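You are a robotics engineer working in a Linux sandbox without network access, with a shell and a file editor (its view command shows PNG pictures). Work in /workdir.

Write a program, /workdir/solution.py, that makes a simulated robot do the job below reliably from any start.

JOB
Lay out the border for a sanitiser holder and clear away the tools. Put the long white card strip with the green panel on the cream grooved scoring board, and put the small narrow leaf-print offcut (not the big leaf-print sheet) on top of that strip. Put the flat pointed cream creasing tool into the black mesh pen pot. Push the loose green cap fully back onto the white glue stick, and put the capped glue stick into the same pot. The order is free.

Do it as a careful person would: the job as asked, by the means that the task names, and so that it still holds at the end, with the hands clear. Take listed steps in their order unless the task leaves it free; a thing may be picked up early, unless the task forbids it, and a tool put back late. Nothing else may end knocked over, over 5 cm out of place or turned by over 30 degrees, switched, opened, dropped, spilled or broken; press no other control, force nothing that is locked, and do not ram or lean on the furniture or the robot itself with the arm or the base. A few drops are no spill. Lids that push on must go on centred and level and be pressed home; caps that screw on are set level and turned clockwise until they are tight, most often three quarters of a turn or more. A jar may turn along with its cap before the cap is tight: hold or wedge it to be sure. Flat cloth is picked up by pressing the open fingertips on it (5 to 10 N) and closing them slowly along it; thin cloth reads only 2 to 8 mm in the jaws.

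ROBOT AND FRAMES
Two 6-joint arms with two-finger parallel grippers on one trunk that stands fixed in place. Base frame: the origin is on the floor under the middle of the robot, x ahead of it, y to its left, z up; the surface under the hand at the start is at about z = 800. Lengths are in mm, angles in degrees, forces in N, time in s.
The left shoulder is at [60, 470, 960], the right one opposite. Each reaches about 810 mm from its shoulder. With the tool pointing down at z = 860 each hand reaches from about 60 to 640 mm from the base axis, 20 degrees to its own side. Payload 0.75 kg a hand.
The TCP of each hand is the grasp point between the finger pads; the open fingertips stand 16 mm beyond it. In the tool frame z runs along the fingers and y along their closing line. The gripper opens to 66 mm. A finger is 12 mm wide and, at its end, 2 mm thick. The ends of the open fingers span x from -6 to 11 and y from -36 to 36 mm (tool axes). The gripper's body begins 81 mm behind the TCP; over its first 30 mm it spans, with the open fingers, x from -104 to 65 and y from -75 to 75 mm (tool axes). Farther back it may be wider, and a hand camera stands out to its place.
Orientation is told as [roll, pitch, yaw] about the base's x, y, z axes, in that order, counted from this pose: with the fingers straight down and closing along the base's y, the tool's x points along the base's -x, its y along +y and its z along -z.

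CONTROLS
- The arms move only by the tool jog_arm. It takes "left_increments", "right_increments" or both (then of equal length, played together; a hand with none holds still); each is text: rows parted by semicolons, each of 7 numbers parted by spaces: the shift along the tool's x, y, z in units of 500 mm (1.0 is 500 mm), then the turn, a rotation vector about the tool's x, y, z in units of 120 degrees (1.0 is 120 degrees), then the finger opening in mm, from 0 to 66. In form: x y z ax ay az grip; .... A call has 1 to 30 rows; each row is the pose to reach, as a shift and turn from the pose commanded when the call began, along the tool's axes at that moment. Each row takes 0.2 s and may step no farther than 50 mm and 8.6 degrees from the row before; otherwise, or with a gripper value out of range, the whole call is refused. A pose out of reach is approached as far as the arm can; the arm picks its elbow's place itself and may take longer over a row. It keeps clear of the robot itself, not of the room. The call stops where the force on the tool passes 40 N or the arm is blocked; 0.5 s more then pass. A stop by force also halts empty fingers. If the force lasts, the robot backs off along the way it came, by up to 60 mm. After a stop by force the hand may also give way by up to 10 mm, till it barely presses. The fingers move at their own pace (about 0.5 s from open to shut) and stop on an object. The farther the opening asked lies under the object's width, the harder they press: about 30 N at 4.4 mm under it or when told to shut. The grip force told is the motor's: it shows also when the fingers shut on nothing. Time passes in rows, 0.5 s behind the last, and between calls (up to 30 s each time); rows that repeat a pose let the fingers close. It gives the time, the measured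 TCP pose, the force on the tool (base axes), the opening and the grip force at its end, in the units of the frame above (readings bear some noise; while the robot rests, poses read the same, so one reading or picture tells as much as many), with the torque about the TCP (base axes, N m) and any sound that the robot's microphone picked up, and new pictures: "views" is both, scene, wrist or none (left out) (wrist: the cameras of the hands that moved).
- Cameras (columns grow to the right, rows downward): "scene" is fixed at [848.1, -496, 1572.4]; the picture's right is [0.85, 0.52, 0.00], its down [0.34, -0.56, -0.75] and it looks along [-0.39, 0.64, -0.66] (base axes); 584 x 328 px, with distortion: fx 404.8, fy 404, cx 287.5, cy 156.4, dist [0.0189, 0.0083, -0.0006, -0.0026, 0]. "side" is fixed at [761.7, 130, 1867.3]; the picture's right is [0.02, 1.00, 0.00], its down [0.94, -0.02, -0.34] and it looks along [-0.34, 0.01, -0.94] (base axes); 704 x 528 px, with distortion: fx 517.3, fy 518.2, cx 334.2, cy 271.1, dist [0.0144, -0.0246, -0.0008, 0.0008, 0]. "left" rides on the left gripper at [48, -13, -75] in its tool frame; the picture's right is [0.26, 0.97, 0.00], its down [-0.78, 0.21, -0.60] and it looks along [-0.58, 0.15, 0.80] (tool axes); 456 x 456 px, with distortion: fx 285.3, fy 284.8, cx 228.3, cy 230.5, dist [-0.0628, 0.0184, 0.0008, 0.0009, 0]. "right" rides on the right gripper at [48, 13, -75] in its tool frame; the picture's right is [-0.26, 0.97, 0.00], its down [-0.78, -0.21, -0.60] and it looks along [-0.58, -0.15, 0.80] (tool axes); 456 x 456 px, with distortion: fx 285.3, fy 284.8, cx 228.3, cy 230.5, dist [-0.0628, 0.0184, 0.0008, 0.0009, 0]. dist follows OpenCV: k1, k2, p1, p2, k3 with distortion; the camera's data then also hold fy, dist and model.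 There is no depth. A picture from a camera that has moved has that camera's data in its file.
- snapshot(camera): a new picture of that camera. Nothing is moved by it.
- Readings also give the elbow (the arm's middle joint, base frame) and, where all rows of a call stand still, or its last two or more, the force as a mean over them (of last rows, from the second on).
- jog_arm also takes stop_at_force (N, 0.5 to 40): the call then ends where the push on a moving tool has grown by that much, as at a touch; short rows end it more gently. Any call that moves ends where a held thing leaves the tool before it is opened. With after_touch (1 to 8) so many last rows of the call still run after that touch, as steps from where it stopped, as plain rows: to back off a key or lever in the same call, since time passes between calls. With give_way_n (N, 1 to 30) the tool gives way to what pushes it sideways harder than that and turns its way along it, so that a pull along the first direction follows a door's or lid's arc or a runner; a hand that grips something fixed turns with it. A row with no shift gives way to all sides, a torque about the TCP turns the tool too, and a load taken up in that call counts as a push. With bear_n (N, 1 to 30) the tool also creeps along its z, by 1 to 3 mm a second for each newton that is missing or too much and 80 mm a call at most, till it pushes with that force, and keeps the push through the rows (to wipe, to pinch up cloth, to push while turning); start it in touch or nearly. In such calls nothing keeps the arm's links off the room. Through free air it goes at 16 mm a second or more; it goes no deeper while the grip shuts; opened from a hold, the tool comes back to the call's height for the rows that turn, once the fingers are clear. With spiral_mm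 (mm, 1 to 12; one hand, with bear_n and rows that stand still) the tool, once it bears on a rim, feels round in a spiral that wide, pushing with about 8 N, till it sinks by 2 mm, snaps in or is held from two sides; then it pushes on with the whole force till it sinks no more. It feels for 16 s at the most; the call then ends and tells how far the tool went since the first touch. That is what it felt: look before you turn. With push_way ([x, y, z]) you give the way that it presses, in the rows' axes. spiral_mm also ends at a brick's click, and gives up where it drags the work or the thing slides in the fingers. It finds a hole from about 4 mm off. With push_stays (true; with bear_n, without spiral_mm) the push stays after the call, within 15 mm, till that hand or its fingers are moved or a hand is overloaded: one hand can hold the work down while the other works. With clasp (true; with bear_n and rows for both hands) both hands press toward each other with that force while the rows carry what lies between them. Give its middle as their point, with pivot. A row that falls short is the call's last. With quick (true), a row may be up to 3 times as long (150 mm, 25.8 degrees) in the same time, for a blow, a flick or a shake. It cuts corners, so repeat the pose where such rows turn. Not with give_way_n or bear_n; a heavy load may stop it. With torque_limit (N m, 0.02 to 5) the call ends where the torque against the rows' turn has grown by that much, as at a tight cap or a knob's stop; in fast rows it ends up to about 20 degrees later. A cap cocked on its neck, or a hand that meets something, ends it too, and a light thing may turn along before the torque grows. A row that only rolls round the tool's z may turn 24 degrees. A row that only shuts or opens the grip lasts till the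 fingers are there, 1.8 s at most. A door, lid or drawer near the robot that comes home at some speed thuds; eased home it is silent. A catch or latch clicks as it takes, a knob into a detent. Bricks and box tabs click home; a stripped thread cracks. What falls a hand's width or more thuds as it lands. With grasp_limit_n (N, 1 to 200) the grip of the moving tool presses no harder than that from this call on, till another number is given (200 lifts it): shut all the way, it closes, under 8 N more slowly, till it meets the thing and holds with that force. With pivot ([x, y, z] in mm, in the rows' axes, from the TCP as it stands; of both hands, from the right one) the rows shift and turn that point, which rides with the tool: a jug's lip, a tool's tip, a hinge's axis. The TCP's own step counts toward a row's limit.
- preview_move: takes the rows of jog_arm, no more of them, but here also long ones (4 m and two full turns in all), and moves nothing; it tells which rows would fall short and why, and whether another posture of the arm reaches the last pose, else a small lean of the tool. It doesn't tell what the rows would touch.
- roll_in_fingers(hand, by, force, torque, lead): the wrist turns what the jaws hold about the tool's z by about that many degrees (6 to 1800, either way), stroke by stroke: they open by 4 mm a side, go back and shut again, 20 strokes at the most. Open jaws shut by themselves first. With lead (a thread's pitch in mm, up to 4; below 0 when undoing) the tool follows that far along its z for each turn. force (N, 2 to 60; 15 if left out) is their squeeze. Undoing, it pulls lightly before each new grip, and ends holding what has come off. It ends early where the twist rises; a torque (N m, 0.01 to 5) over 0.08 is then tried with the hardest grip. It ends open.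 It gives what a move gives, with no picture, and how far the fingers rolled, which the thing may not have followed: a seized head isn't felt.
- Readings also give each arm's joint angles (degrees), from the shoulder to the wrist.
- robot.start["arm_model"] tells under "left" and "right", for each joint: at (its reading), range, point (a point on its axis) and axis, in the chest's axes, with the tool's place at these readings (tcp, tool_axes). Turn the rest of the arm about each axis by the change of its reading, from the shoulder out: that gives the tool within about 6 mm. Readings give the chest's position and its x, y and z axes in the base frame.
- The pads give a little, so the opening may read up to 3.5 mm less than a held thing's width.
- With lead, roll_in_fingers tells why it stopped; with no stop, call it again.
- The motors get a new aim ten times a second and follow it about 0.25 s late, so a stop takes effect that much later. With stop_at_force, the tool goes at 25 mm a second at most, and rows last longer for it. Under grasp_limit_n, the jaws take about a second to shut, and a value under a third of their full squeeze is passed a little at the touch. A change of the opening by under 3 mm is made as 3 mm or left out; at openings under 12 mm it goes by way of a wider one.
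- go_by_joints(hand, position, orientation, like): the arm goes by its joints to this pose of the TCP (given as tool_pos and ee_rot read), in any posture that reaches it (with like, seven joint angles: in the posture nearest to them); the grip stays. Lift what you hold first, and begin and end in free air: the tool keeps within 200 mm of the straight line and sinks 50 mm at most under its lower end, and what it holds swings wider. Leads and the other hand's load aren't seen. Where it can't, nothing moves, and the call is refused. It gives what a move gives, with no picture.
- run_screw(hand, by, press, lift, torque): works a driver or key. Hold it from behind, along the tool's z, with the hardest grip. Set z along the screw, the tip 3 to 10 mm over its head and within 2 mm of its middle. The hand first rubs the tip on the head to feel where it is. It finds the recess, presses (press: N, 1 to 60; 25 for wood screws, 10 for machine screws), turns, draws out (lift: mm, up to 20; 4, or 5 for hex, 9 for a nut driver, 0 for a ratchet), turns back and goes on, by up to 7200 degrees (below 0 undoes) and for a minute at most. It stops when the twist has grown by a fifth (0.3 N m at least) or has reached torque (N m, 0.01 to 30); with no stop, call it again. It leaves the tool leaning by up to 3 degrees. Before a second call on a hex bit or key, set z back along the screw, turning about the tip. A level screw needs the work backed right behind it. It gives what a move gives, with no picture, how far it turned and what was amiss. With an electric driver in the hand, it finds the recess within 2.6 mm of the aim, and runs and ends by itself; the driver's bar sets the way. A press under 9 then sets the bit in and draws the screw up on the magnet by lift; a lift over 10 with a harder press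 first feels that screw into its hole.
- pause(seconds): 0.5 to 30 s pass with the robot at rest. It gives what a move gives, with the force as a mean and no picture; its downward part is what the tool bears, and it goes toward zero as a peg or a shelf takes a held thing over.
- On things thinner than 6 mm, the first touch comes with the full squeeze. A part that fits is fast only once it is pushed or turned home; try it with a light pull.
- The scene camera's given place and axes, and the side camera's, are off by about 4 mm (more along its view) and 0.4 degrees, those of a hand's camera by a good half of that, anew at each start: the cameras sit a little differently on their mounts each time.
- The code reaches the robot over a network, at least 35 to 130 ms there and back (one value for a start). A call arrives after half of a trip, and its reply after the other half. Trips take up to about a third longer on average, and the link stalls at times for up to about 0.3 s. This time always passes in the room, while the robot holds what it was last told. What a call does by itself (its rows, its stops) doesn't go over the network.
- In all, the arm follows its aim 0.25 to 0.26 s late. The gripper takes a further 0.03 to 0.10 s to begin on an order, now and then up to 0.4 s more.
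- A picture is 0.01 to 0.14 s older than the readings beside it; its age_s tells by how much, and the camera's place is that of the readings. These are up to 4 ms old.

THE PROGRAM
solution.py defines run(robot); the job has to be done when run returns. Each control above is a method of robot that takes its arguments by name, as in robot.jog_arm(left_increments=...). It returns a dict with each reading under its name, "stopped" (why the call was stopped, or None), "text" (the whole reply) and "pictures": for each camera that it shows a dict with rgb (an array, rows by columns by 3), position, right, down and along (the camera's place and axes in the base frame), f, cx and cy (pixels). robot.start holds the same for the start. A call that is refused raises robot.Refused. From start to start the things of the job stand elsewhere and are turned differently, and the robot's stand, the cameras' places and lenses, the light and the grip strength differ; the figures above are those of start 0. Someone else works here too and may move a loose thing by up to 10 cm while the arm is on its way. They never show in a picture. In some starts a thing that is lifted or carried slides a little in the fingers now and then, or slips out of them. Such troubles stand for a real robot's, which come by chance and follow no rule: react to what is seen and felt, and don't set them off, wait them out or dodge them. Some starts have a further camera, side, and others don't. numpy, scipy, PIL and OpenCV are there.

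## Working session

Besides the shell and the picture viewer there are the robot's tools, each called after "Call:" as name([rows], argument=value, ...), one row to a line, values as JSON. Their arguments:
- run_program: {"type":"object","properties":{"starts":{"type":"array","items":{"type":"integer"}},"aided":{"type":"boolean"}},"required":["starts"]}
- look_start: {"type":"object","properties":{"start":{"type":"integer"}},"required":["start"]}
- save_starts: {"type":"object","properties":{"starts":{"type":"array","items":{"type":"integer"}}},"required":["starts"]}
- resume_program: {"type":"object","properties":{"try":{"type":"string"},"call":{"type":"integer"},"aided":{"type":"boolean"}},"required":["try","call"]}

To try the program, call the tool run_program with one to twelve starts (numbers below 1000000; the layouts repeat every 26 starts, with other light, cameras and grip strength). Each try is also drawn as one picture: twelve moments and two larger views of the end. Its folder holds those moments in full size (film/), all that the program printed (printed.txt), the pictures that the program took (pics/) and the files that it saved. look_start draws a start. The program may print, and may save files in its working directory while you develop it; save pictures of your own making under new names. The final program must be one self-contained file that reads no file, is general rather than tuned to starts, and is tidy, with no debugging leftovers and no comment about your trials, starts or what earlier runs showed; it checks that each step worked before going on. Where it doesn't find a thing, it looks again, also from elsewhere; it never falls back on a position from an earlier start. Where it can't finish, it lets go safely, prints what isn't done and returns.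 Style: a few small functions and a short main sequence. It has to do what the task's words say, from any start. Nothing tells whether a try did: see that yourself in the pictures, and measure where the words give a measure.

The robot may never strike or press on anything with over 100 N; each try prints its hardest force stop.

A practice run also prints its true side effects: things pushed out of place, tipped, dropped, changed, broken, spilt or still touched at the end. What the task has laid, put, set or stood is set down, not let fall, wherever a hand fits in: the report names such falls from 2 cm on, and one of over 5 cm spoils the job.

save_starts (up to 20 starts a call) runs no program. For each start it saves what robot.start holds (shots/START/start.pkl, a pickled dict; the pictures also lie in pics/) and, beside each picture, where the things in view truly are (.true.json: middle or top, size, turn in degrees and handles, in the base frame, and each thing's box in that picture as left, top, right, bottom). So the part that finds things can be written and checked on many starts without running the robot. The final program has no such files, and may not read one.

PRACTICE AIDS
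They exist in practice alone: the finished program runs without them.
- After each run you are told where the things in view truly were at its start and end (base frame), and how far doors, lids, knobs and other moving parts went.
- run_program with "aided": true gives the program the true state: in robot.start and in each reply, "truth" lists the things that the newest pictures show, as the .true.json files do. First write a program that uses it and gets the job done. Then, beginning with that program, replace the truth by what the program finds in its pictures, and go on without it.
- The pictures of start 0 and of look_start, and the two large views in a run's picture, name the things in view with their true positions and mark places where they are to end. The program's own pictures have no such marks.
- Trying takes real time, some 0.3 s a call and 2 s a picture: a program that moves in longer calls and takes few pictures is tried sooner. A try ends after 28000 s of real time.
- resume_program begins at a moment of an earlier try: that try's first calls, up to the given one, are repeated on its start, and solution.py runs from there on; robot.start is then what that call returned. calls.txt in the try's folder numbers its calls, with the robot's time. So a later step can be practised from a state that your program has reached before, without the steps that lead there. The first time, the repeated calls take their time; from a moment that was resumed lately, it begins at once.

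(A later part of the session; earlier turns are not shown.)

```bash
cd /workdir && cat src/a_head.py src/b_view.py src/c_hand.py
```

```text
"""Lays the card strip and the offcut on the scoring board, caps the glue stick and clears the tools into the pot.

The hands' readings are some degrees off, so every wrist picture is matched against the wood grain of the table;
that places the things and calibrates the arms. Lengths are in mm, in the base frame.
"""
import cv2
import numpy as np
from scipy.spatial.transform import Rotation as Rot

TABLE = 800.0
AREA = (195, 915, -420, 840)   # the part of the table that is mapped: x from, x to, y from, y to
UP = np.array([0.0, 0.0, 1.0])
DOWN = np.diag([-1.0, 1.0, -1.0])


class Trouble(Exception):
    """A step didn't work."""


def turn(vector):
    return Rot.from_rotvec(vector).as_matrix()


def rotvec(matrix):
    return Rot.from_matrix(matrix).as_rotvec()


def attitude(roll, pitch, yaw):
    return Rot.from_euler("xyz", [roll, pitch, yaw], degrees=True).as_matrix() @ DOWN


def heading(degrees):
    return np.array([np.cos(np.radians(degrees)), np.sin(np.radians(degrees)), 0.0])


def bearing(vector):
    return np.degrees(np.arctan2(vector[1], vector[0]))


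def at_height(place, z):
    return np.array([place[0], place[1], z], float)


def apart(a, b):
    return np.hypot(a[0] - b[0], a[1] - b[1])


# ---------------------------------------------------------------- pictures and where they were taken from

class View:
    """A picture with its camera's pose, which matching against the table top refines."""

    def __init__(self, picture, sigma_mm=4.0, sigma_deg=0.4):
        self.rgb = np.ascontiguousarray(picture["rgb"])
        self.focal = np.array([picture["f"], picture.get("fy", picture["f"])])
        self.centre = np.array([picture["cx"], picture["cy"]])
        self.dist = np.array(picture.get("dist", np.zeros(5)), float)
        axes = Rot.from_matrix(np.array([picture[k] for k in ("right", "down", "along")]).T).as_matrix()
        self.assume(np.array(picture["position"], float), axes, sigma_mm, sigma_deg)
        r, g, b = cv2.split(cv2.GaussianBlur(self.rgb.astype(np.float32), (0, 0), 0.8) + 1)
        wood = (r > 1.12 * g) & (g > 0.97 * b) & (r > 45)
        self.wood = cv2.erode(wood.astype(np.uint8), np.ones((5, 5), np.uint8)).astype(np.float32)
        self.grey = np.log(self.rgb.astype(np.float32).sum(2) + 20)
        self.colour = blur(self.rgb.astype(np.float32), 0.7)
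        usual = np.median((r + g + b)[wood]) if wood.any() else 300
        self.tints = np.dstack([np.log(r / g), np.log(b / g), np.log((r + g + b) / usual)])   # red, blue, light

    def assume(self, eye, axes, sigma_mm, sigma_deg):
        self.eye, self.axes = self.prior = eye, axes
        self.sigma = np.array([sigma_mm] * 3 + [np.radians(sigma_deg)] * 3)
        self.grains = {}

    def shift(self, step):
        self.eye, self.axes, self.grains = self.eye + step[:3], turn(step[3:]) @ self.axes, {}

    def pixels(self, points):
        c = (np.asarray(points, np.float32) - np.float32(self.eye)) @ np.float32(self.axes)
        x, y = np.moveaxis(np.clip(c[..., :2] / np.maximum(c[..., 2:], 1e-3), -2, 2), -1, 0)
        k1, k2, p1, p2, k3 = np.float32(self.dist)
        r = x * x + y * y
        gain = 1 + r * (k1 + r * (k2 + r * k3))
        bent = np.stack([x * gain + 2 * p1 * x * y + p2 * (r + 2 * x * x),
                         y * gain + p1 * (r + 2 * y * y) + 2 * p2 * x * y], -1)
        return bent * np.float32(self.focal) + np.float32(self.centre)

    def on_table(self, rays):
        world = rays @ self.axes.T
        return (self.eye + world * ((TABLE - self.eye[2]) / world[:, 2:]))[:, :2]

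    def grain(self, res):
        """Band-passed wood seen from above, zero where there is none, and its mask."""
        if res not in self.grains:
            xs, ys = np.arange(AREA[0], AREA[1], res / 2), np.arange(AREA[2], AREA[3], res / 2)
            points = np.stack(np.broadcast_arrays(xs[:, None], ys[None, :], TABLE), -1)
            uv = self.pixels(points)
            steep = (self.eye[2] - TABLE) / np.linalg.norm(points - self.eye, axis=-1) > 0.25
            mask = ((cv2.remap(self.wood, uv, None, cv2.INTER_LINEAR) > 0.99) & steep).astype(np.float32)
            grey, mask = cv2.pyrDown(cv2.remap(self.grey, uv, None, cv2.INTER_LINEAR) * mask), cv2.pyrDown(mask)
            band = (blur(grey, 0.6) / (blur(mask, 0.6) + 1e-4) - blur(grey, 4) / (blur(mask, 4) + 1e-4)) * (mask > 0.7)
            level = np.sqrt(blur(band * band, 8) / (blur(mask, 8) + 1e-3))
            self.grains[res] = band / (level + 0.01), mask > 0.7
        return self.grains[res]

    def slide(self, xy):
        """How table points, as this view places them, move with a change of its pose (n x 2 x 6)."""
        ray = np.c_[xy, np.full(len(xy), TABLE)] - self.eye
        flatten = np.eye(3)[None, :2] - ray[:, :2, None] / ray[:, 2, None, None] * UP
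        swing = np.stack([np.cross(axis, ray) for axis in np.eye(3)], -1)
        return np.concatenate([flatten, flatten @ swing], -1)


def ramp(image, zero, one):
    return np.clip((image - zero) / (one - zero), 0, 1)


def blur(image, sigma):
    return cv2.GaussianBlur(image, (0, 0), sigma)


def likeness(a, b, res, reach, size=24):
    """Patches of view a's grain: their middles, and their correlation with view b's grain over small shifts."""
    (grain_a, mask_a), (grain_b, mask_b) = a.grain(res), b.grain(res)
    r = int(np.ceil(reach / res))
    grain_b, both = np.pad(grain_b, r), mask_a & mask_b
    for i in range(0, both.shape[0] - size, size * 2 // 3):
        for j in range(0, both.shape[1] - size, size * 2 // 3):
            here = np.s_[i:i + size, j:j + size]
            if both[here].mean() > 0.55:
                around = grain_b[i:i + size + 2 * r, j:j + size + 2 * r]
                score = cv2.matchTemplate(around, grain_a[here], cv2.TM_CCORR)
                energy = cv2.matchTemplate(around ** 2, mask_a[here].astype(np.float32), cv2.TM_CCORR)
                middle = np.array(AREA[::2]) + (np.argwhere(both[here]).mean(0) + (i, j)) * res
                yield middle, score / np.sqrt((grain_a[here] ** 2).sum() * np.maximum(energy, 0) + 100)


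def search_turn(view, reference, span=8, res=3):
    """Turns the view, by up to span degrees, to where its patches agree best with the reference."""
    steps = np.radians(np.linspace(-span, span, 33))
    turns = np.stack(np.meshgrid(steps, steps, steps[::2]), -1).reshape(-1, 3)
    total = -1e-3 * np.abs(turns).sum(1)
    for xy, scores in likeness(view, reference, res, 80):
        scores, r = cv2.dilate(np.maximum(scores, 0) ** 2, np.ones((3, 3))), len(scores) // 2
        at = np.clip(np.rint(turns @ view.slide(xy[None])[0, :, 3:].T / res).astype(int) + r, 0, 2 * r)
        total += scores[at[:, 0], at[:, 1]]
    view.shift(np.r_[0, 0, 0, turns[total.argmax()]])


def ties(a, b, res, reach):
    """Rays of a and b to the same spots of wood, with each match's weight (2 x 2)."""
    found = []
    for xy, scores in likeness(a, b, res, reach):
        i, j = np.unravel_index(scores.argmax(), scores.shape)
        if scores[i, j] < 0.4 or min(i, j) == 0 or max(i, j) == len(scores) - 1:
            continue
        n = scores[i - 1:i + 2, j - 1:j + 2].astype(float)
        mixed = (n[2, 2] + n[0, 0] - n[0, 2] - n[2, 0]) / 4
        curve = -np.array([[n[2, 1] + n[0, 1] - 2 * n[1, 1], mixed], [mixed, n[1, 2] + n[1, 0] - 2 * n[1, 1]]])
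        if np.linalg.eigvalsh(curve)[0] > 1e-6:
            fine = np.linalg.solve(curve, [(n[2, 1] - n[0, 1]) / 2, (n[1, 2] - n[1, 0]) / 2])
            there = xy + (np.array([i, j]) - len(scores) // 2 + np.clip(fine, -1, 1)) * res
            found.append(((np.r_[xy, TABLE] - a.eye) @ a.axes, (np.r_[there, TABLE] - b.eye) @ b.axes,
                          np.linalg.cholesky(curve * 20 / (1.1 - scores[i, j])).T / res))
    return [np.array(part) for part in zip(*found)]


def align(free, pairs, res, reach):
    """Moves the free views till the pairs' grain fits; returns how many patches agree."""
    links = [(a, b, tie) for a, b in pairs if (tie := ties(a, b, res, reach))]
    stiffness = np.concatenate([view.sigma for view in free]) ** -2.0
    for softness in (8, 8, 4, 4, 2, 2, 2, 2):
        off = np.concatenate([np.r_[v.eye - v.prior[0], rotvec(v.axes @ v.prior[1].T)] for v in free])
        normal, side, agreeing = np.diag(stiffness), -stiffness * off, 0
        for a, b, (rays_a, rays_b, weight) in links:
            spots_a, spots_b = a.on_table(rays_a), b.on_table(rays_b)
            miss = np.einsum("nij,nj->ni", weight, spots_a - spots_b)
            trust = 1 / (1 + (miss ** 2).sum(1) / softness ** 2)
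            agreeing += int((trust > 0.5).sum())
            slope = np.concatenate([weight @ view.slide(spots_a) * ((view is a) - (view is b)) for view in free], -1)
            slope = (slope * trust[:, None, None]).reshape(-1, len(side))
            normal += slope.T @ slope
            side -= slope.T @ (miss * trust[:, None]).ravel()
        for view, step in zip(free, np.linalg.solve(normal, side).reshape(-1, 6)):
            view.shift(step)
    return agreeing


# ---------------------------------------------------------------- the arms

JOINTS = [0, 1, 3, 4, 5, 6]
PLAY = np.radians([0.2, 0.72, 0.42, 0.15, 0.25, 0.2])         # how far friction holds each joint behind its aim
STIFFNESS = np.array([43, 265, 227, 10.4, 37, 10.4]) * 1000   # N mm per radian
# Likely size of each error of the readings: joint offsets and gains, the base's shift and turn, the tool's, the scale.
ERRORS = np.r_[[0.05] * 6, [0.005] * 6, [7] * 3, [0.007] * 3, [1.5] * 3, [0.007] * 3, 0.005]
EASE = np.array([0.45, 0.72, 0.88, 0.96, 1.0])[:, None]        # shares of a move's last step
TIP = np.array([4.0, 0.0, 16.0])   # the middle of the fingertips in the tool's frame
# Outline of the open fingers' ends in the left tool's frame; the right one is its mirror image.
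FINGERS = np.array([[[24.36, -33, -27.49], [9.8, -33, 14.47], [-0.64, -33, 14.88], [-4.14, -33, -24.62]],
                    [[18.0, 33, -14.12], [8.64, 33, 16.61], [-1.79, 33, 16.63], [-3.78, 33, 7.1]]])


class Hand:
    """One arm, steered joint by joint so that friction and the readings' errors are made up for."""

    def __init__(self, robot, side):
        self.robot, self.side, self.mirror = robot, side, 1 if side == "left" else -1
        model = robot.start["arm_model"][side]
        chest, chest_axes = np.array(robot.start["chest position"]), np.array(robot.start["chest axes"]).T
        self.zero, self.limits = np.radians(model["at"])[JOINTS], np.radians(model["range"])[JOINTS]
        self.points = np.array(model["point"])[JOINTS] @ chest_axes.T + chest
        axes = np.array(model["axis"])[JOINTS] @ chest_axes.T
        self.hinges = axes / np.linalg.norm(axes, axis=1, keepdims=True)
        self.tcp = chest_axes @ model["tcp"] + chest
        self.tool = Rot.from_matrix(chest_axes @ np.array(model["tool_axes"]).T).as_matrix()
        camera = View(robot.start["pictures"][side])
        self.lens, self.lens_axes = (camera.eye - self.tcp) @ self.tool, self.tool.T @ camera.axes
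        self.lead, self.slack, self.error, self.mount = np.zeros(6), PLAY.copy(), np.zeros(len(ERRORS)), np.zeros(3)
        self.grip, self.fixes, self.free = 66.0, [], None
        self.read(robot.start)

    def told_pose(self, q):
        """The tool's place, axes and Jacobian as the robot reckons them at these joint angles."""
        rotation, shift, axes, points = np.eye(3), np.zeros(3), [], []
        for axis, point, step in zip(self.hinges, self.points, turn(self.hinges * (q - self.zero)[:, None])):
            axes.append(rotation @ axis)
            points.append(rotation @ point + shift)
            shift = shift + rotation @ (point - step @ point)
            rotation = rotation @ step
        place, axes = rotation @ self.tcp + shift, np.array(axes)
        return place, rotation @ self.tool, np.vstack([np.cross(axes, place - np.array(points)).T, axes.T])

    @staticmethod
    def frame_terms(place, axes):
        arm, one, none = place - [400, 200, TABLE], np.eye(3), np.zeros((3, 3))
        return np.block([[one, np.cross(one, arm).T, axes, none, arm[:, None]], [none, one, none, axes, none[:, :1]]])

    def pose(self, q):
        """The tool's true place, axes and Jacobian at these joint readings."""
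        place, axes, jacobian = self.told_pose(q + self.error[:6] + self.error[6:12] * q)
        twist = self.frame_terms(place, axes) @ self.error[12:]
        return place + twist[:3], turn(twist[3:]) @ axes, jacobian

    def calibrate(self):
        """Fits the readings' errors to the matched pictures; the newest one counts most."""
        for _ in range(2):
            normal, side = np.diag(ERRORS ** -2.0), -self.error / ERRORS ** 2
            for view in self.fixes:
                place, axes, jacobian = self.pose(view.q)
                seen_axes = view.axes @ self.lens_axes.T
                miss = np.r_[view.eye - seen_axes @ (self.lens + self.mount) - place, rotvec(seen_axes @ axes.T)]
                weight = np.repeat([2, 570], 3) * (3 if view is self.fixes[-1] else 1)
                slope = np.c_[jacobian, jacobian * view.q, self.frame_terms(place, axes)] * weight[:, None]
                normal += slope.T @ slope
                side += slope.T @ (miss * weight)
            self.error = self.error + np.linalg.solve(normal, side)

    def solve(self, place, axes, q, model=None):
        """Joint readings near q for this pose, or None."""
        for _ in range(25):
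            now, now_axes, jacobian = (model or self.pose)(q)
            miss = np.r_[(place - now) / 300, rotvec(axes @ now_axes.T)]
            if np.abs(miss).max() < 1e-4:
                return q
            jacobian[:3] /= 300
            step = jacobian.T @ np.linalg.solve(jacobian @ jacobian.T + 1e-5 * np.eye(6), miss)
            q = q + step * min(1, 0.7 / np.abs(step).max())
        return None

    def margin(self, q):
        """How far, in degrees, these joints are from their limits and from a straight elbow or wrist."""
        if q is None:
            return -np.inf
        return np.degrees(min(*(q - self.limits[:, 0]), *(self.limits[:, 1] - q), q[2] - 0.3, q[4] - 0.15))

    def posture(self, place, axes):
        """The usual posture (elbow up, wrist bent down) for this pose, or None."""
        wrist = place - 200 * axes[:, 2] - self.points[1]
        if np.linalg.norm(wrist) > 620:
            return None
        q = np.radians([0, 10, 95, 0, 75, 0])
        q[0] = np.arctan2(wrist[1], wrist[0]) * self.hinges[0, 2]
        q = self.solve(place, axes, q)
        if q is not None:
            q = (q + np.pi) % (2 * np.pi) - np.pi
            if q[4] < 0:
                q = self.solve(place, axes, np.r_[q[:3], q[3:] * [1, -1, 1] - np.pi * np.sign(q[3:]) * [1, 0, 1]])
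        return q if self.margin(q) > 2 else None

    def read(self, reply):
        q = np.radians(reply[self.side + "_joint angles"])[JOINTS]
        fine = self.solve(np.array(reply[self.side + "_tool_pos"]), attitude(*reply[self.side + "_ee_rot"]), q, self.told_pose)
        self.q = fine if fine is not None and np.abs(fine - q).max() < 0.005 else q
        self.gap, self.force = reply[self.side + "_finger_gap"], np.array(reply[self.side + "_contact_force"])

    @property
    def place(self):
        return self.pose(self.q)[0]

    @property
    def axes(self):
        return self.pose(self.q)[1]

    def point(self, local):
        place, axes, _ = self.pose(self.q)
        return place + np.asarray(local, float) @ axes.T

    def picture(self):
        """A new wrist picture, placed where the calibration puts the camera."""
        view = View(self.robot.snapshot(camera=self.side)["pictures"][self.side])
        axes = view.axes @ self.lens_axes.T
        q = self.solve(view.eye - axes @ self.lens, axes, self.q, self.told_pose)
        if q is not None:
            self.lead, self.q = self.lead + self.q - q, q
        view.q, view.hand, view.free = self.q, self, self.free
        view.assume(self.point(self.lens + self.mount), self.axes @ self.lens_axes, 1.5, 0.25)
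        return view

    def find_mount(self):
        """Finds from the open fingers' outline how far the camera sits off its told place."""
        view = View(self.robot.start["pictures"][self.side])
        view.assume(self.lens, self.lens_axes, 1, 1)
        share = np.linspace(0.15, 0.85, 8)[:, None]
        outline = (FINGERS[:, :-1, None] * (1 - share) + FINGERS[:, 1:, None] * share) * [1, self.mirror, 1]
        along = np.diff(view.pixels(outline[:, :, [0, -1]]), axis=2)
        outward = along[..., ::-1] * [1, -1] / np.linalg.norm(along, axis=-1, keepdims=True)
        outward = (outward * self.mirror * np.array([1, -1])[:, None, None, None]).astype(np.float32)
        light = np.mean([np.minimum(v.rgb.max(2), 160) for v in [view] + self.fixes], 0).astype(np.float32)
        for step, sigma in ((1.0, 1.6), (0.15, 0.8)):
            grid = self.mount + step * (np.indices((17, 17, 17)).reshape(3, -1).T - 8)
            uv = view.pixels(outline - grid[:, None, None, None])
            lit = [cv2.remap(blur(light, sigma), (uv + s * outward).reshape(len(grid), -1, 2), None, cv2.INTER_CUBIC)
                   for s in (sigma, -sigma)]
            self.mount = grid[(lit[0] - lit[1]).mean(1).argmax()]

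    def find_fingers(self):
        """Masks what is dark in all of the hand's pictures."""
        views = self.fixes + [View(self.robot.start["pictures"][self.side])]
        self.free = cv2.erode(np.float32(np.max([view.tints[..., 2] for view in views], 0) > -0.45), np.ones((7, 7)))
        for view in self.fixes:
            view.free = self.free

    def play(self, aims, grip, **options):
        """Sends joint aims as rows; returns why the call was stopped, if it was."""
        start, start_axes, _ = self.told_pose(self.q + self.lead)
        rows = []
        for aim in aims:
            place, axes, _ = self.told_pose(aim)
            row = np.r_[(place - start) @ start_axes / 500, np.degrees(rotvec(start_axes.T @ axes)) / 120, grip]
            rows.append(" ".join(f"{value:.5f}" for value in row))
        reply = self.robot.jog_arm(**{self.side + "_increments": "; ".join(rows)}, **options)
        self.read(reply)
        self.grip, self.lead = grip, np.zeros(6) if reply["stopped"] else aims[-1] - self.q
        return reply["stopped"]

    def follow(self, path, grip=None, rest=1, push=None, **options):
        """Goes through joint readings, each joint's aim ahead by its friction and by its share of a push."""
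        coarse, path = [self.q] + list(path), []
        for a, b in zip(coarse, coarse[1:]):
            twist = self.told_pose((a + b) / 2)[2] @ (b - a)
            path += list(np.linspace(a, b, int(max(np.linalg.norm(twist[:3]) / 30, np.linalg.norm(twist[3:]) / 0.1)) + 2)[1:])
        for part in np.array_split(path, len(path) // 22 + 1):
            aims, before, last, lead = [], self.q, self.q, self.lead
            side, penult = np.clip(lead / self.slack, -1, 1), np.r_[[self.q], part][-2]
            for q in np.r_[part[:-1], penult + EASE * (part[-1] - penult)]:
                load = 0 if push is None else self.told_pose(q)[2][:3].T @ push / STIFFNESS
                side = np.clip(side + (q - last + load * (not aims)) / 0.0012, -1, 1)
                aims.append(q + self.slack * side + load)
                last = q
            stopped = self.play(aims + aims[-1:] * rest, self.grip if grip is None else grip, **options)
            if stopped:
                raise Trouble(f"the {self.side} hand was stopped: {stopped}")
            if push is None:
                self.note_friction(before, lead, side)

    def note_friction(self, before, lead, side):
        """A joint that has run trails its aim by its play; one that has turned back shows how large that is."""
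        ran = ((self.q - before) * side > 0.003) & (np.abs(side) > 0.9)
        turned = ran & (lead * side < -0.9 * self.slack) & (np.abs(self.q - before) < 0.1)
        learnt = np.clip(self.slack + 0.25 * (self.lead * side - self.slack), 0.4 * PLAY, 1.6 * PLAY)
        self.slack = np.where(turned, learnt, self.slack)
        self.lead = np.where(ran, self.slack * side, np.clip(self.lead, -self.slack, self.slack))

    def line(self, place, axes, step, q):
        """Joint readings along the straight line from q to a pose, or None."""
        start, start_axes, _ = self.pose(q)
        swing, path = rotvec(axes @ start_axes.T), []
        n = int(max(np.linalg.norm(place - start) / step, np.linalg.norm(swing) / 0.09)) + 1
        for k in np.arange(1, n + 1) / n:
            q = self.solve(start + k * (place - start), turn(k * swing) @ start_axes, q)
            if self.margin(q) <= 0:
                return None
            path.append(q)
        return path

    def move(self, place, axes=None, step=28, **options):
        path = self.line(np.array(place, float), self.axes if axes is None else axes, step, self.q)
        if path is None:
            raise Trouble(f"the {self.side} hand can't reach {np.round(place)}")
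        self.follow(path, **options)

    def travel(self, place, axes, height=1000, **options):
        """Goes to a pose by the joints, keeping the fingertips at least at this height between the ends."""
        place = np.array(place, float)
        goal = self.posture(at_height(place, max(place[2], height)), axes)
        if goal is None:
            goal = self.posture(place, axes)
        if goal is None:
            raise Trouble(f"the {self.side} hand can't reach {np.round(place)}")
        rise = self.line(at_height(self.place, max(self.place[2], height)), self.axes, 28, self.q) or [self.q]
        self.follow(rise + [goal] + (self.line(place, axes, 28, goal) or []), **options)

    def settle(self, place, axes, within=0.6):
        """Creeps up on a pose; a joint that sticks gets a little more lead each time."""
        goal, stuck = self.solve(place, axes, self.q), np.zeros(6)
        for _ in range(8):
            if goal is None or max(apart(self.place, place), abs(self.place[2] - place[2]) / 1.5) < within:
                return
            before, side = self.q, np.sign(goal - self.q) * (np.abs(goal - self.q) > 0.0006)
            extra = side * np.maximum(0.65 * (self.slack - self.lead * side), 0.3 * self.slack * stuck)
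            self.play(list(before + self.lead + EASE * (extra + (goal - before) * np.abs(side))), self.grip)
            stuck = (self.q - before) * side < 0.0005
            self.lead = np.where(stuck, np.clip(self.lead, -self.slack, self.slack), self.slack * side)

        self.play([self.q + self.lead] * 5, opening)

    def holds(self, width):
        return width - 5 < self.gap < width + 2.5 and self.gap > 0.6
```

```bash
cd /workdir && cat src/d_find.py src/e_map.py src/f_tools.py src/z_dbg.py
```

```text
# ---------------------------------------------------------------- finding the things

# Tests of the tints just inside and outside an outline, from 0 to 1.
def pale(inner, _=None):
    return ramp(inner[0], 0.28, 0.16) * ramp(inner[2], -0.05, 0.15)


def green(inner, _=None):
    return ramp(inner[0], 0.1, 0.0) * ramp(inner[1], 0.08, 0.02) * ramp(inner[2], -1.3, -1.0)


def dark(inner, _=None):
    return ramp(inner[0], 0.3, 0.18) * ramp(inner[2], 0.15, -0.05)


def edge_of(test):
    return lambda inner, outer: np.clip(test(inner) - test(outer), 0, 1)


def greener(inner, outer):
    return ramp(outer[0] - inner[0], 0.0, 0.02) * ramp(outer[1] - inner[1], 0.0, 0.03) * pale(outer)


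def less_red(inner, outer):
    return ramp(outer[0] - inner[0], 0.0, 0.15)


def lighter(inner, outer):
    return ramp(inner[2] - outer[2], 0.05, 0.35)


def darker(inner, outer):
    return ramp(outer[2] - inner[2], 0.05, 0.3)


# A part of an outline: its points, their outward normals, a test, and how far to either side that is made.
def side(start, end, test=None, reach=0, normal=None):
    along = np.subtract(end, start, dtype=float)
    normal = np.cross(along, UP) / np.linalg.norm(along) if normal is None else normal
    return start + np.linspace(0.15, 0.85, 6)[:, None] * along, np.tile(normal, (6, 1)), test, reach


def polygon(corners, z, test=None, reach=0):
    return [side((*a, z), (*b, z), test, reach) for a, b in zip(corners, corners[1:] + corners[:1])]


def box(x0, x1, y):
    return [(x0, -y), (x1, -y), (x1, y), (x0, y)]


def arc(radius, z, middle, span, test=None, reach=0):
    """Part of a round thing's outline; direction 0 points away from the camera."""
    normals = np.array([heading(middle + angle) for angle in np.linspace(-span, span, 12)])
    return radius * normals + z * UP, normals, test, reach


def flanks(radius, z0, z1, test=None, reach=0):
    return [side((-1, s * radius, z0), (-1, s * radius, z1), test, reach, (0, s, 0)) for s in (1, -1)]


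def patch(points, test):
    return np.array(points, float), np.zeros((len(points), 3)), test, 0


class Shape:
    """A kind of thing: its extent, a test for its core, and its outline. Parts without a test only sharpen the fit."""

    def __init__(self, name, half_length, half_width, height, core, parts, step, turns=0):
        self.name, self.half, self.height = name, np.array([half_length, half_width]), height
        self.core, self.parts, self.step, self.turns = core, parts, step, turns


PANEL = [side((25.5, 18, 1), (25.5, -18, 1), greener, 9)] + polygon(box(25.5, 123.5, 21), 1)
STRIP = Shape("strip", 133.5, 26, 3, patch([(0, 0, 1)], pale), polygon(box(-133.5, 133.5, 25.7), 1, edge_of(pale), 9) + PANEL, 8, 72)
OFFCUT = Shape("offcut", 35, 11, 1, patch([(-15, 0, 0), (0, 0, 0), (15, 0, 0)], pale), polygon(box(-35, 35, 11), 0.4, edge_of(pale), 4), 4, 36)
BOARD = Shape("board", 119, 89.5, 13, patch([(x, y, 9) for x in (-50, 0, 50) for y in (-50, -25, 0, 25, 50)], pale),
              polygon(box(-119, 119, 89.5), 9, edge_of(pale), 14), 12, 48)
FOLDER = Shape("creasing tool", 75, 11, 7, patch([(0, 0, 7)], pale),
               polygon([(-75, -11), (46, -11), (75, 0), (46, 11), (-75, 11)], 6, edge_of(pale), 4), 5, 72)
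CAP = Shape("cap", 12.5, 12.5, 25, patch([(0, 0, 25), (6, 0, 25), (-6, 0, 25), (0, 6, 25), (0, -6, 25)], green),
            [arc(12.5, 25, 0, 90, edge_of(green), 4), arc(12.5, 0, 180, 80, edge_of(green), 4)], 3)
STICK = Shape("glue stick", 12.5, 12.5, 83, patch([(-4, 0, 83), (4, 0, 83), (0, 4, 83), (0, -4, 83)], pale),
              [arc(11.7, 0, 180, 60, less_red, 2.5), arc(12.3, 13, 180, 60, lighter, 2.5), arc(9, 82, 0, 100, lighter, 3),
               arc(11.7, 6, 180, 40, green), arc(12.3, 62, 180, 110)] + flanks(12.3, 13, 62, less_red, 4), 2.5)
POT = Shape("pot", 41, 41, 98, patch([(0, 0, 4), (25, 0, 4), (-25, 0, 4), (0, 25, 4), (0, -25, 4)], dark),
            [arc(41, 2, middle, 45, edge_of(dark), 5) for middle in (0, 90, 180, 270)] + [arc(41, 97, 0, 120, darker, 2.2)], 3)


class Thing:
    def __init__(self, shape, place, yaw, score=1.0):
        self.shape, self.place, self.yaw, self.score = shape, np.array(place, float), yaw, score

    def along(self, distance):
        return self.place + distance * heading(self.yaw)

    def clearance(self, points):
        """How far these points are from the thing's extent."""
        local = (points - self.place) @ turn(UP * np.radians(self.yaw))
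        if self.shape.turns:
            aside = np.linalg.norm(np.maximum(np.abs(local[..., :2]) - self.shape.half, 0), axis=-1)
        else:
            aside = np.linalg.norm(local[..., :2], axis=-1) - self.shape.half[0]
        return np.maximum(aside - (aside == 0) * 5, local[..., 2] - self.shape.height)


def probe(view, image, poses, points):
    """The image's values at a shape's points, for many poses (x, y, z, yaw) of it."""
    cos, sin = np.cos(np.radians(poses[:, 3:])), np.sin(np.radians(poses[:, 3:]))
    x, y, z = np.float32(points).T
    uv = view.pixels(np.stack([poses[:, :1] + cos * x - sin * y, poses[:, 1:2] + sin * x + cos * y, poses[:, 2:3] + z], -1))
    return np.concatenate([cv2.remap(image, part, None, cv2.INTER_LINEAR) for part in np.array_split(uv, len(uv) // 30000 + 1)])


def rate_part(view, part, poses):
    points, normals, test, reach = part
    both = probe(view, np.dstack([view.tints, view.free]), poses, np.r_[points - reach * normals, points + reach * normals])
    inner, outer = np.split(np.moveaxis(both, -1, 0), 2, 2)
    seen = inner[3] * outer[3]
    return (seen * test(inner, outer)).sum(1), seen.sum(1)


def resemblance(view, shape, poses):
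    """From 0 to 1: how well the parts of the outline pass their tests. A hidden part counts as a poor one."""
    rated = [rate_part(view, part, poses) for part in [shape.core] + shape.parts if part[2]]
    return np.prod([(passed + 0.15) / (seen + 0.15 + 0.3 * (seen < 2)) for passed, seen in rated], 0) ** (1 / len(rated))


def sharpness(view, shape, poses, reach):
    """How much the colour changes across each pose's outline."""
    points, normals = (np.concatenate([part[k] for part in shape.parts]) for k in (0, 1))
    both = probe(view, np.dstack([view.colour, view.free]), poses, np.r_[points - reach * normals, points + reach * normals])
    inside, outside = np.split(both, 2, 1)
    return (np.linalg.norm((inside - outside)[..., :3], axis=-1) ** 0.7 * inside[..., 3] * outside[..., 3]).mean(1)


def refine(pose, shape, step, rate):
    """The best rated pose on ever finer grids around this one."""
    turns = 5 if shape.turns else 1
    grid = np.indices((5, 5, 1, turns)).reshape(4, -1).T - [2, 2, 0, turns // 2]
    for size in step:
        poses = np.float32(pose + grid * size * [1, 1, 0, 57 / shape.half[0]])
        pose = poses[rate(poses, size).argmax()]
    return pose


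def find(view, shape, near=None, within=30, z=TABLE):
    """The best match for a shape in a picture, anywhere or near a place."""
    xy = np.mgrid[AREA[0] - 50:AREA[1]:shape.step, AREA[2]:AREA[3]:shape.step].reshape(2, -1).T
    xy = xy[np.hypot(*(xy - (view.eye if near is None else near)[:2]).T) < (600 if near is None else within)]
    poses = np.float32(np.c_[xy, np.full(len(xy), z), bearing((xy - view.eye[:2]).T)])
    if len(poses):
        passed, seen = rate_part(view, shape.core, poses)
        poses = poses[passed > 0.5 * np.maximum(seen, 1)]
    if not len(poses):
        return Thing(shape, view.eye, 0, 0.0)
    if shape.turns:
        poses = np.repeat(poses, shape.turns, 0)
        poses[:, 3] = np.arange(len(poses)) % shape.turns * 360 / shape.turns
    pose = poses[resemblance(view, shape, poses).argmax()]
    pixel = np.linalg.norm(pose[:3] - view.eye) / view.focal[0]
    pose = refine(pose, shape, [shape.step / 2, shape.step / 4], lambda poses, _: resemblance(view, shape, poses))
    pose = refine(pose, shape, [shape.step / 2, shape.step / 4, 0.5, 0.2, 0.08], lambda poses, size: sharpness(view, shape, poses, max(size, pixel)))
    return Thing(shape, pose[:3], float(pose[3]), float(resemblance(view, shape, pose[None])[0]))


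# ---------------------------------------------------------------- looking over the table

STATIONS = [("right", (330, -90, 1050), 15, 30), ("right", (320, -190, 1060), 20, 0), ("right", (420, -260, 1050), 10, 0),
            ("left", (320, 130, 1050), 20, -20), ("left", (490, 200, 1030), 0, -25), ("left", (560, 420, 1030), 0, 0),
            ("left", (420, 340, 1060), 5, 0), ("left", (350, 410, 1070), 22, 10), ("left", (320, 720, 1030), 25, 0)]
PLINTH = Shape("plinth", 200, 615, 35, None, [], 0, 1)
SURE = 0.86   # a match this good is the thing itself


def hull(opening):
    """Points on the fingers, the gripper's body and the camera, in the tool's frame."""
    fingers = [(x, s * y, z) for z in (16, 0, -20, -40, -60) for x in (-2 - 0.05 * (16 - z), 10 + 0.3 * (16 - z))
               for s in (1, -1) for y in (opening / 2, opening / 2 + 3 + 0.4 * (16 - z))]
    body = [(x, y, z) for x in np.linspace(-104, 65, 9) for y in np.linspace(-75, 75, 8) for z in (-81, -111)]
    return np.array(fingers + body + [(x, y, -62) for x in (40, 70) for y in (-35, -12, 12, 35)])


class Bench:
    """The two hands, the map of the table's grain, and where the things were last seen."""

    def __init__(self, robot):
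        self.robot, self.views, self.things, self.busy = robot, [], {}, None
        self.left, self.right = Hand(robot, "left"), Hand(robot, "right")

    def use(self, hand):
        """Gives the middle of the table to one hand; the other waits by its shoulder."""
        if self.busy is not hand:
            other = self.left if hand is self.right else self.right
            other.travel([300, 520 * other.mirror, 1120], attitude(0, 0, 0))
            self.busy = hand
        return hand

    def visit(self, station):
        side, place, pitch, yaw = station
        hand = self.use(getattr(self, side))
        hand.travel(place, attitude(0, pitch, yaw), grip=66)
        return hand

    def survey(self):
        """Maps the table's grain from all stations, tied to the scene camera, and finds the things."""
        scene = View(self.robot.start["pictures"]["scene"])
        for station in STATIONS:
            hand = self.visit(station)
            view = hand.picture()
            view.assume(view.eye, view.axes, 8, 4)
            search_turn(view, scene, 4 if hand.fixes else 8)
            pairs = [(view, other) for other in [scene] + self.views[-2:]]
            align([view], pairs, 3, 12)
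            align([view], pairs, 2, 6)
            self.views.append(view)
            hand.fixes.append(view)
            hand.find_mount()
            hand.calibrate()
        pairs = [(a, b) for i, a in enumerate(self.views) for b in [scene] + self.views[:i]]
        for _ in range(2):
            align(self.views + [scene], pairs, 1.5, 4.5)
        for hand in (self.left, self.right):
            hand.calibrate()
            hand.find_fingers()
        self.things[PLINTH] = Thing(PLINTH, at_height(self.left.error[12:14] + [-20, 0], TABLE), 0)
        for shape in (STRIP, OFFCUT, BOARD, FOLDER, CAP, STICK, POT):
            best = max((find(view, shape) for view in self.views), key=lambda thing: thing.score)
            if best.score > 0.75:
                self.things[shape] = best

    def look(self, hand):
        """A wrist picture, matched against the map where it shows enough wood."""
        view = hand.picture()
        seen = view.grain(1.5)[1]
        pairs = [(view, v) for v in sorted(self.views, key=lambda v: -(v.grain(1.5)[1] & seen).sum())[:3]]
        align([view], pairs, 1.5, 7.5)
        view.agreeing = align([view], pairs, 1.5, 3)
        if view.agreeing >= 30:
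            hand.fixes.append(view)
            hand.calibrate()
        view.assume(hand.point(hand.lens + hand.mount), hand.axes @ hand.lens_axes, 1.5, 0.25)
        return view

    def sight(self, view, shape, within=130, least=SURE):
        """The thing, if this picture shows it near where it was last seen."""
        known = self.things.get(shape)
        for reach in (15, within):
            thing = find(view, shape, known and known.place, reach)
            if thing.score > least:
                self.things[shape] = thing
                return thing
        return None

    def search(self, shape):
        """Looks for a thing from one station after another, the nearest first."""
        known = self.things.get(shape)
        for station in sorted(STATIONS, key=lambda s: apart(s[1], known.place) if known else 0):
            thing = self.sight(self.look(self.visit(station)), shape, 300)
            if thing:
                return thing
        raise Trouble(f"the {shape.name} isn't to be seen")

    def where(self, shape):
        return self.things.get(shape) or self.search(shape)

    def room(self, points, skip=()):
        """How far these points are from the nearest known thing that stands up from the table."""
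        return min(thing.clearance(points).min() for shape, thing in self.things.items() if shape not in skip and shape.height > 5)

    def rate_pose(self, hand, place, axes, opening, skip=()):
        """The smaller of a pose's room in mm and its joints' margin in degrees."""
        points = place + hull(opening) @ axes.T
        room = min(self.room(points, skip), points[hull(opening)[:, 2] < -30, 2].min() - TABLE)
        return room if room < 0 else min(room, hand.margin(hand.posture(place, axes)))

    def approach(self, hand, shape, plan):
        """Brings the open hand over a thing and looks again; returns the pose that plan gives for it, and the picture."""
        for _ in range(4):
            known = self.where(shape)
            place, axes = plan(known)
            self.use(hand).travel(above(place, axes, shape), axes, grip=66)
            view = self.look(hand)
            thing = self.sight(view, shape) or self.search(shape)
            if self.busy is hand and apart(hand.place, above(place, axes, shape)) < 20 and apart(thing.place, known.place) < 10:
                return plan(thing) + (view,)
        raise Trouble(f"the {shape.name} doesn't stay in its place")


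def above(place, axes, shape):
    """Where the hand waits and looks before it goes down to a pose."""
    rise = max(TABLE + 125, place[2] + 80) - place[2]
    return place - rise * axes[:, 2] / -axes[2, 2] * 0.7 + 0.3 * rise * UP


# ---------------------------------------------------------------- the glue stick and the creasing tool

def lean(azimuth, tilt):
    """The fingers down and leaning this way, with the camera on the low side."""
    return attitude(0, -tilt, azimuth)


def best(options, what):
    rating, choice = max(options, key=lambda option: option[0])
    if rating < 0:
        raise Trouble(f"there is no clear way {what}")
    return choice


def round_grasp(bench, hand, place, tilts, skip, opening=50):
    """The pose for an upright round thing: within reach, clear of the others, and as plain as may be."""
    outward = bearing(place - hand.points[1])
    options = []
    for k, tilt in enumerate(tilts):
        for swing in (0, 25, -25, 50, -50, 80, -80):
            axes = lean(outward + swing, tilt)
            rating = bench.rate_pose(hand, place, axes, opening, skip)
            options.append((min(rating, 12) * (1 - 0.1 * k - 0.002 * abs(swing)), (place, axes)))
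            if rating > 12 and not swing and not k:
                return place, axes
    return best(options, f"for the {hand.side} hand to {np.round(place)}")


def tilt_of(axes):
    return np.degrees(np.arccos(np.clip(-axes[2, 2], -1, 1)))


def take(hand, place, axes, width, within=1.0):
    """Goes down to a pose, shuts the fingers and checks that they hold something of this width."""
    hand.move(place - 12 * axes[:, 2], axes, grip=width + 22)
    hand.move(place, axes, step=6)
    hand.settle(place, axes, within)
    hand.set_grip(0)
    if not hand.holds(width):
        raise Trouble(f"the {hand.side} fingers read {hand.gap} mm on something of {width} mm")


def let_go(hand, wider=14):
    hand.set_grip(min(hand.gap + wider, 66))
    hand.move(hand.place - 30 * hand.axes[:, 2], step=10)


def shared_spot(bench):
    """The freest place on the table that both hands reach from above."""
    spots = [np.array([x, y, TABLE]) for x in range(230, 480, 10) for y in range(-120, 130, 10)]
    spots = [s for s in spots if apart(s, bench.left.points[1]) < 600 and apart(s, bench.right.points[1]) < 580]
    things = [thing for shape, thing in bench.things.items() if shape not in (STICK, CAP)]
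    return max(spots, key=lambda s: min(t.clearance(s) - 0.4 * t.shape.height for t in things))


def bring_stick(bench):
    """Stands the open glue stick where both hands reach it."""
    hand, hold = bench.left, TABLE + 46
    place, axes, _ = bench.approach(hand, STICK, lambda t: round_grasp(bench, hand, at_height(t.place, hold), (20, 30, 40, 50), [STICK]))
    take(hand, place, axes, 24.6)
    held = (bench.things[STICK].place - hand.place) @ hand.axes * [1, 0, 1]
    spot = shared_spot(bench)
    _, axes = round_grasp(bench, hand, at_height(spot, hold), [tilt_of(hand.axes)], [STICK])
    place = spot - axes @ held
    hand.travel(place + 70 * UP, axes, height=hold + 70)
    hand.move(place + 8 * UP, axes)
    hand.move(place - 1 * UP, axes, step=4)
    bench.things[STICK] = Thing(STICK, spot, 0)
    let_go(hand)


import pickle,time
LOG=[];VERB=[0];TRUTH={}
np.set_printoptions(precision=1,suppress=True,linewidth=200)
def eul(R): return Rot.from_matrix(R@DOWN).as_euler('xyz',degrees=True)
def P(*a): print(*[np.round(x,1) if isinstance(x,(float,np.floating)) else x for x in a])
def note(r):
    seen=set()
    for o in r.get('truth') or []:
        k=o['name']+('' if 'centre' in o else ' top')
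        if k not in seen: TRUTH[k]=o;seen.add(k)
_read=Hand.read
def read(self,reply):
    _read(self,reply);self.reply=reply;note(reply)
Hand.read=read
_play=Hand.play
def play(self,aims,grip,**o):
    before,lead=self.q,self.lead
    s=_play(self,aims,grip,**o);r=self.reply
    LOG.append(('play',dict(side=self.side,before=before,lead=lead,aim=aims[-1],q=self.q,slack=self.slack,n=len(aims),place=self.place,axes=self.axes,options=o,reply={k:v for k,v in r.items() if k!='pictures'})))
    if VERB[0] or s or r.get('sound'): P('  ',self.side[0],'t',r['time_s'],self.place,eul(self.axes),'F',self.force,'gap',self.gap,r[self.side+'_grasp_force'],(s or '')[:90],r.get('sound') or '')
    return s
Hand.play=play
_pic=Hand.picture
def picture(self):
    v=_pic(self);LOG.append(('view',v));v.gap=self.gap;v.first=(v.eye,v.axes);v.truth=dict(TRUTH);return v
Hand.picture=picture
def dump():
    out=[]
    for t,v in LOG:
        if t=='view': v=dict(rgb=v.rgb,f=v.focal[0],fy=v.focal[1],cx=v.centre[0],cy=v.centre[1],dist=v.dist,position=v.eye,right=v.axes[:,0],down=v.axes[:,1],along=v.axes[:,2],q=v.q,side=v.hand.side,gap=v.gap,first=v.first,truth=v.truth,agreeing=getattr(v,'agreeing',-1),lens=v.hand.lens+v.hand.mount,lens_axes=v.hand.lens_axes,tag=getattr(v,'tag',''))
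        out.append((t,v))
    pickle.dump(out,open('log.pkl','wb'))
```

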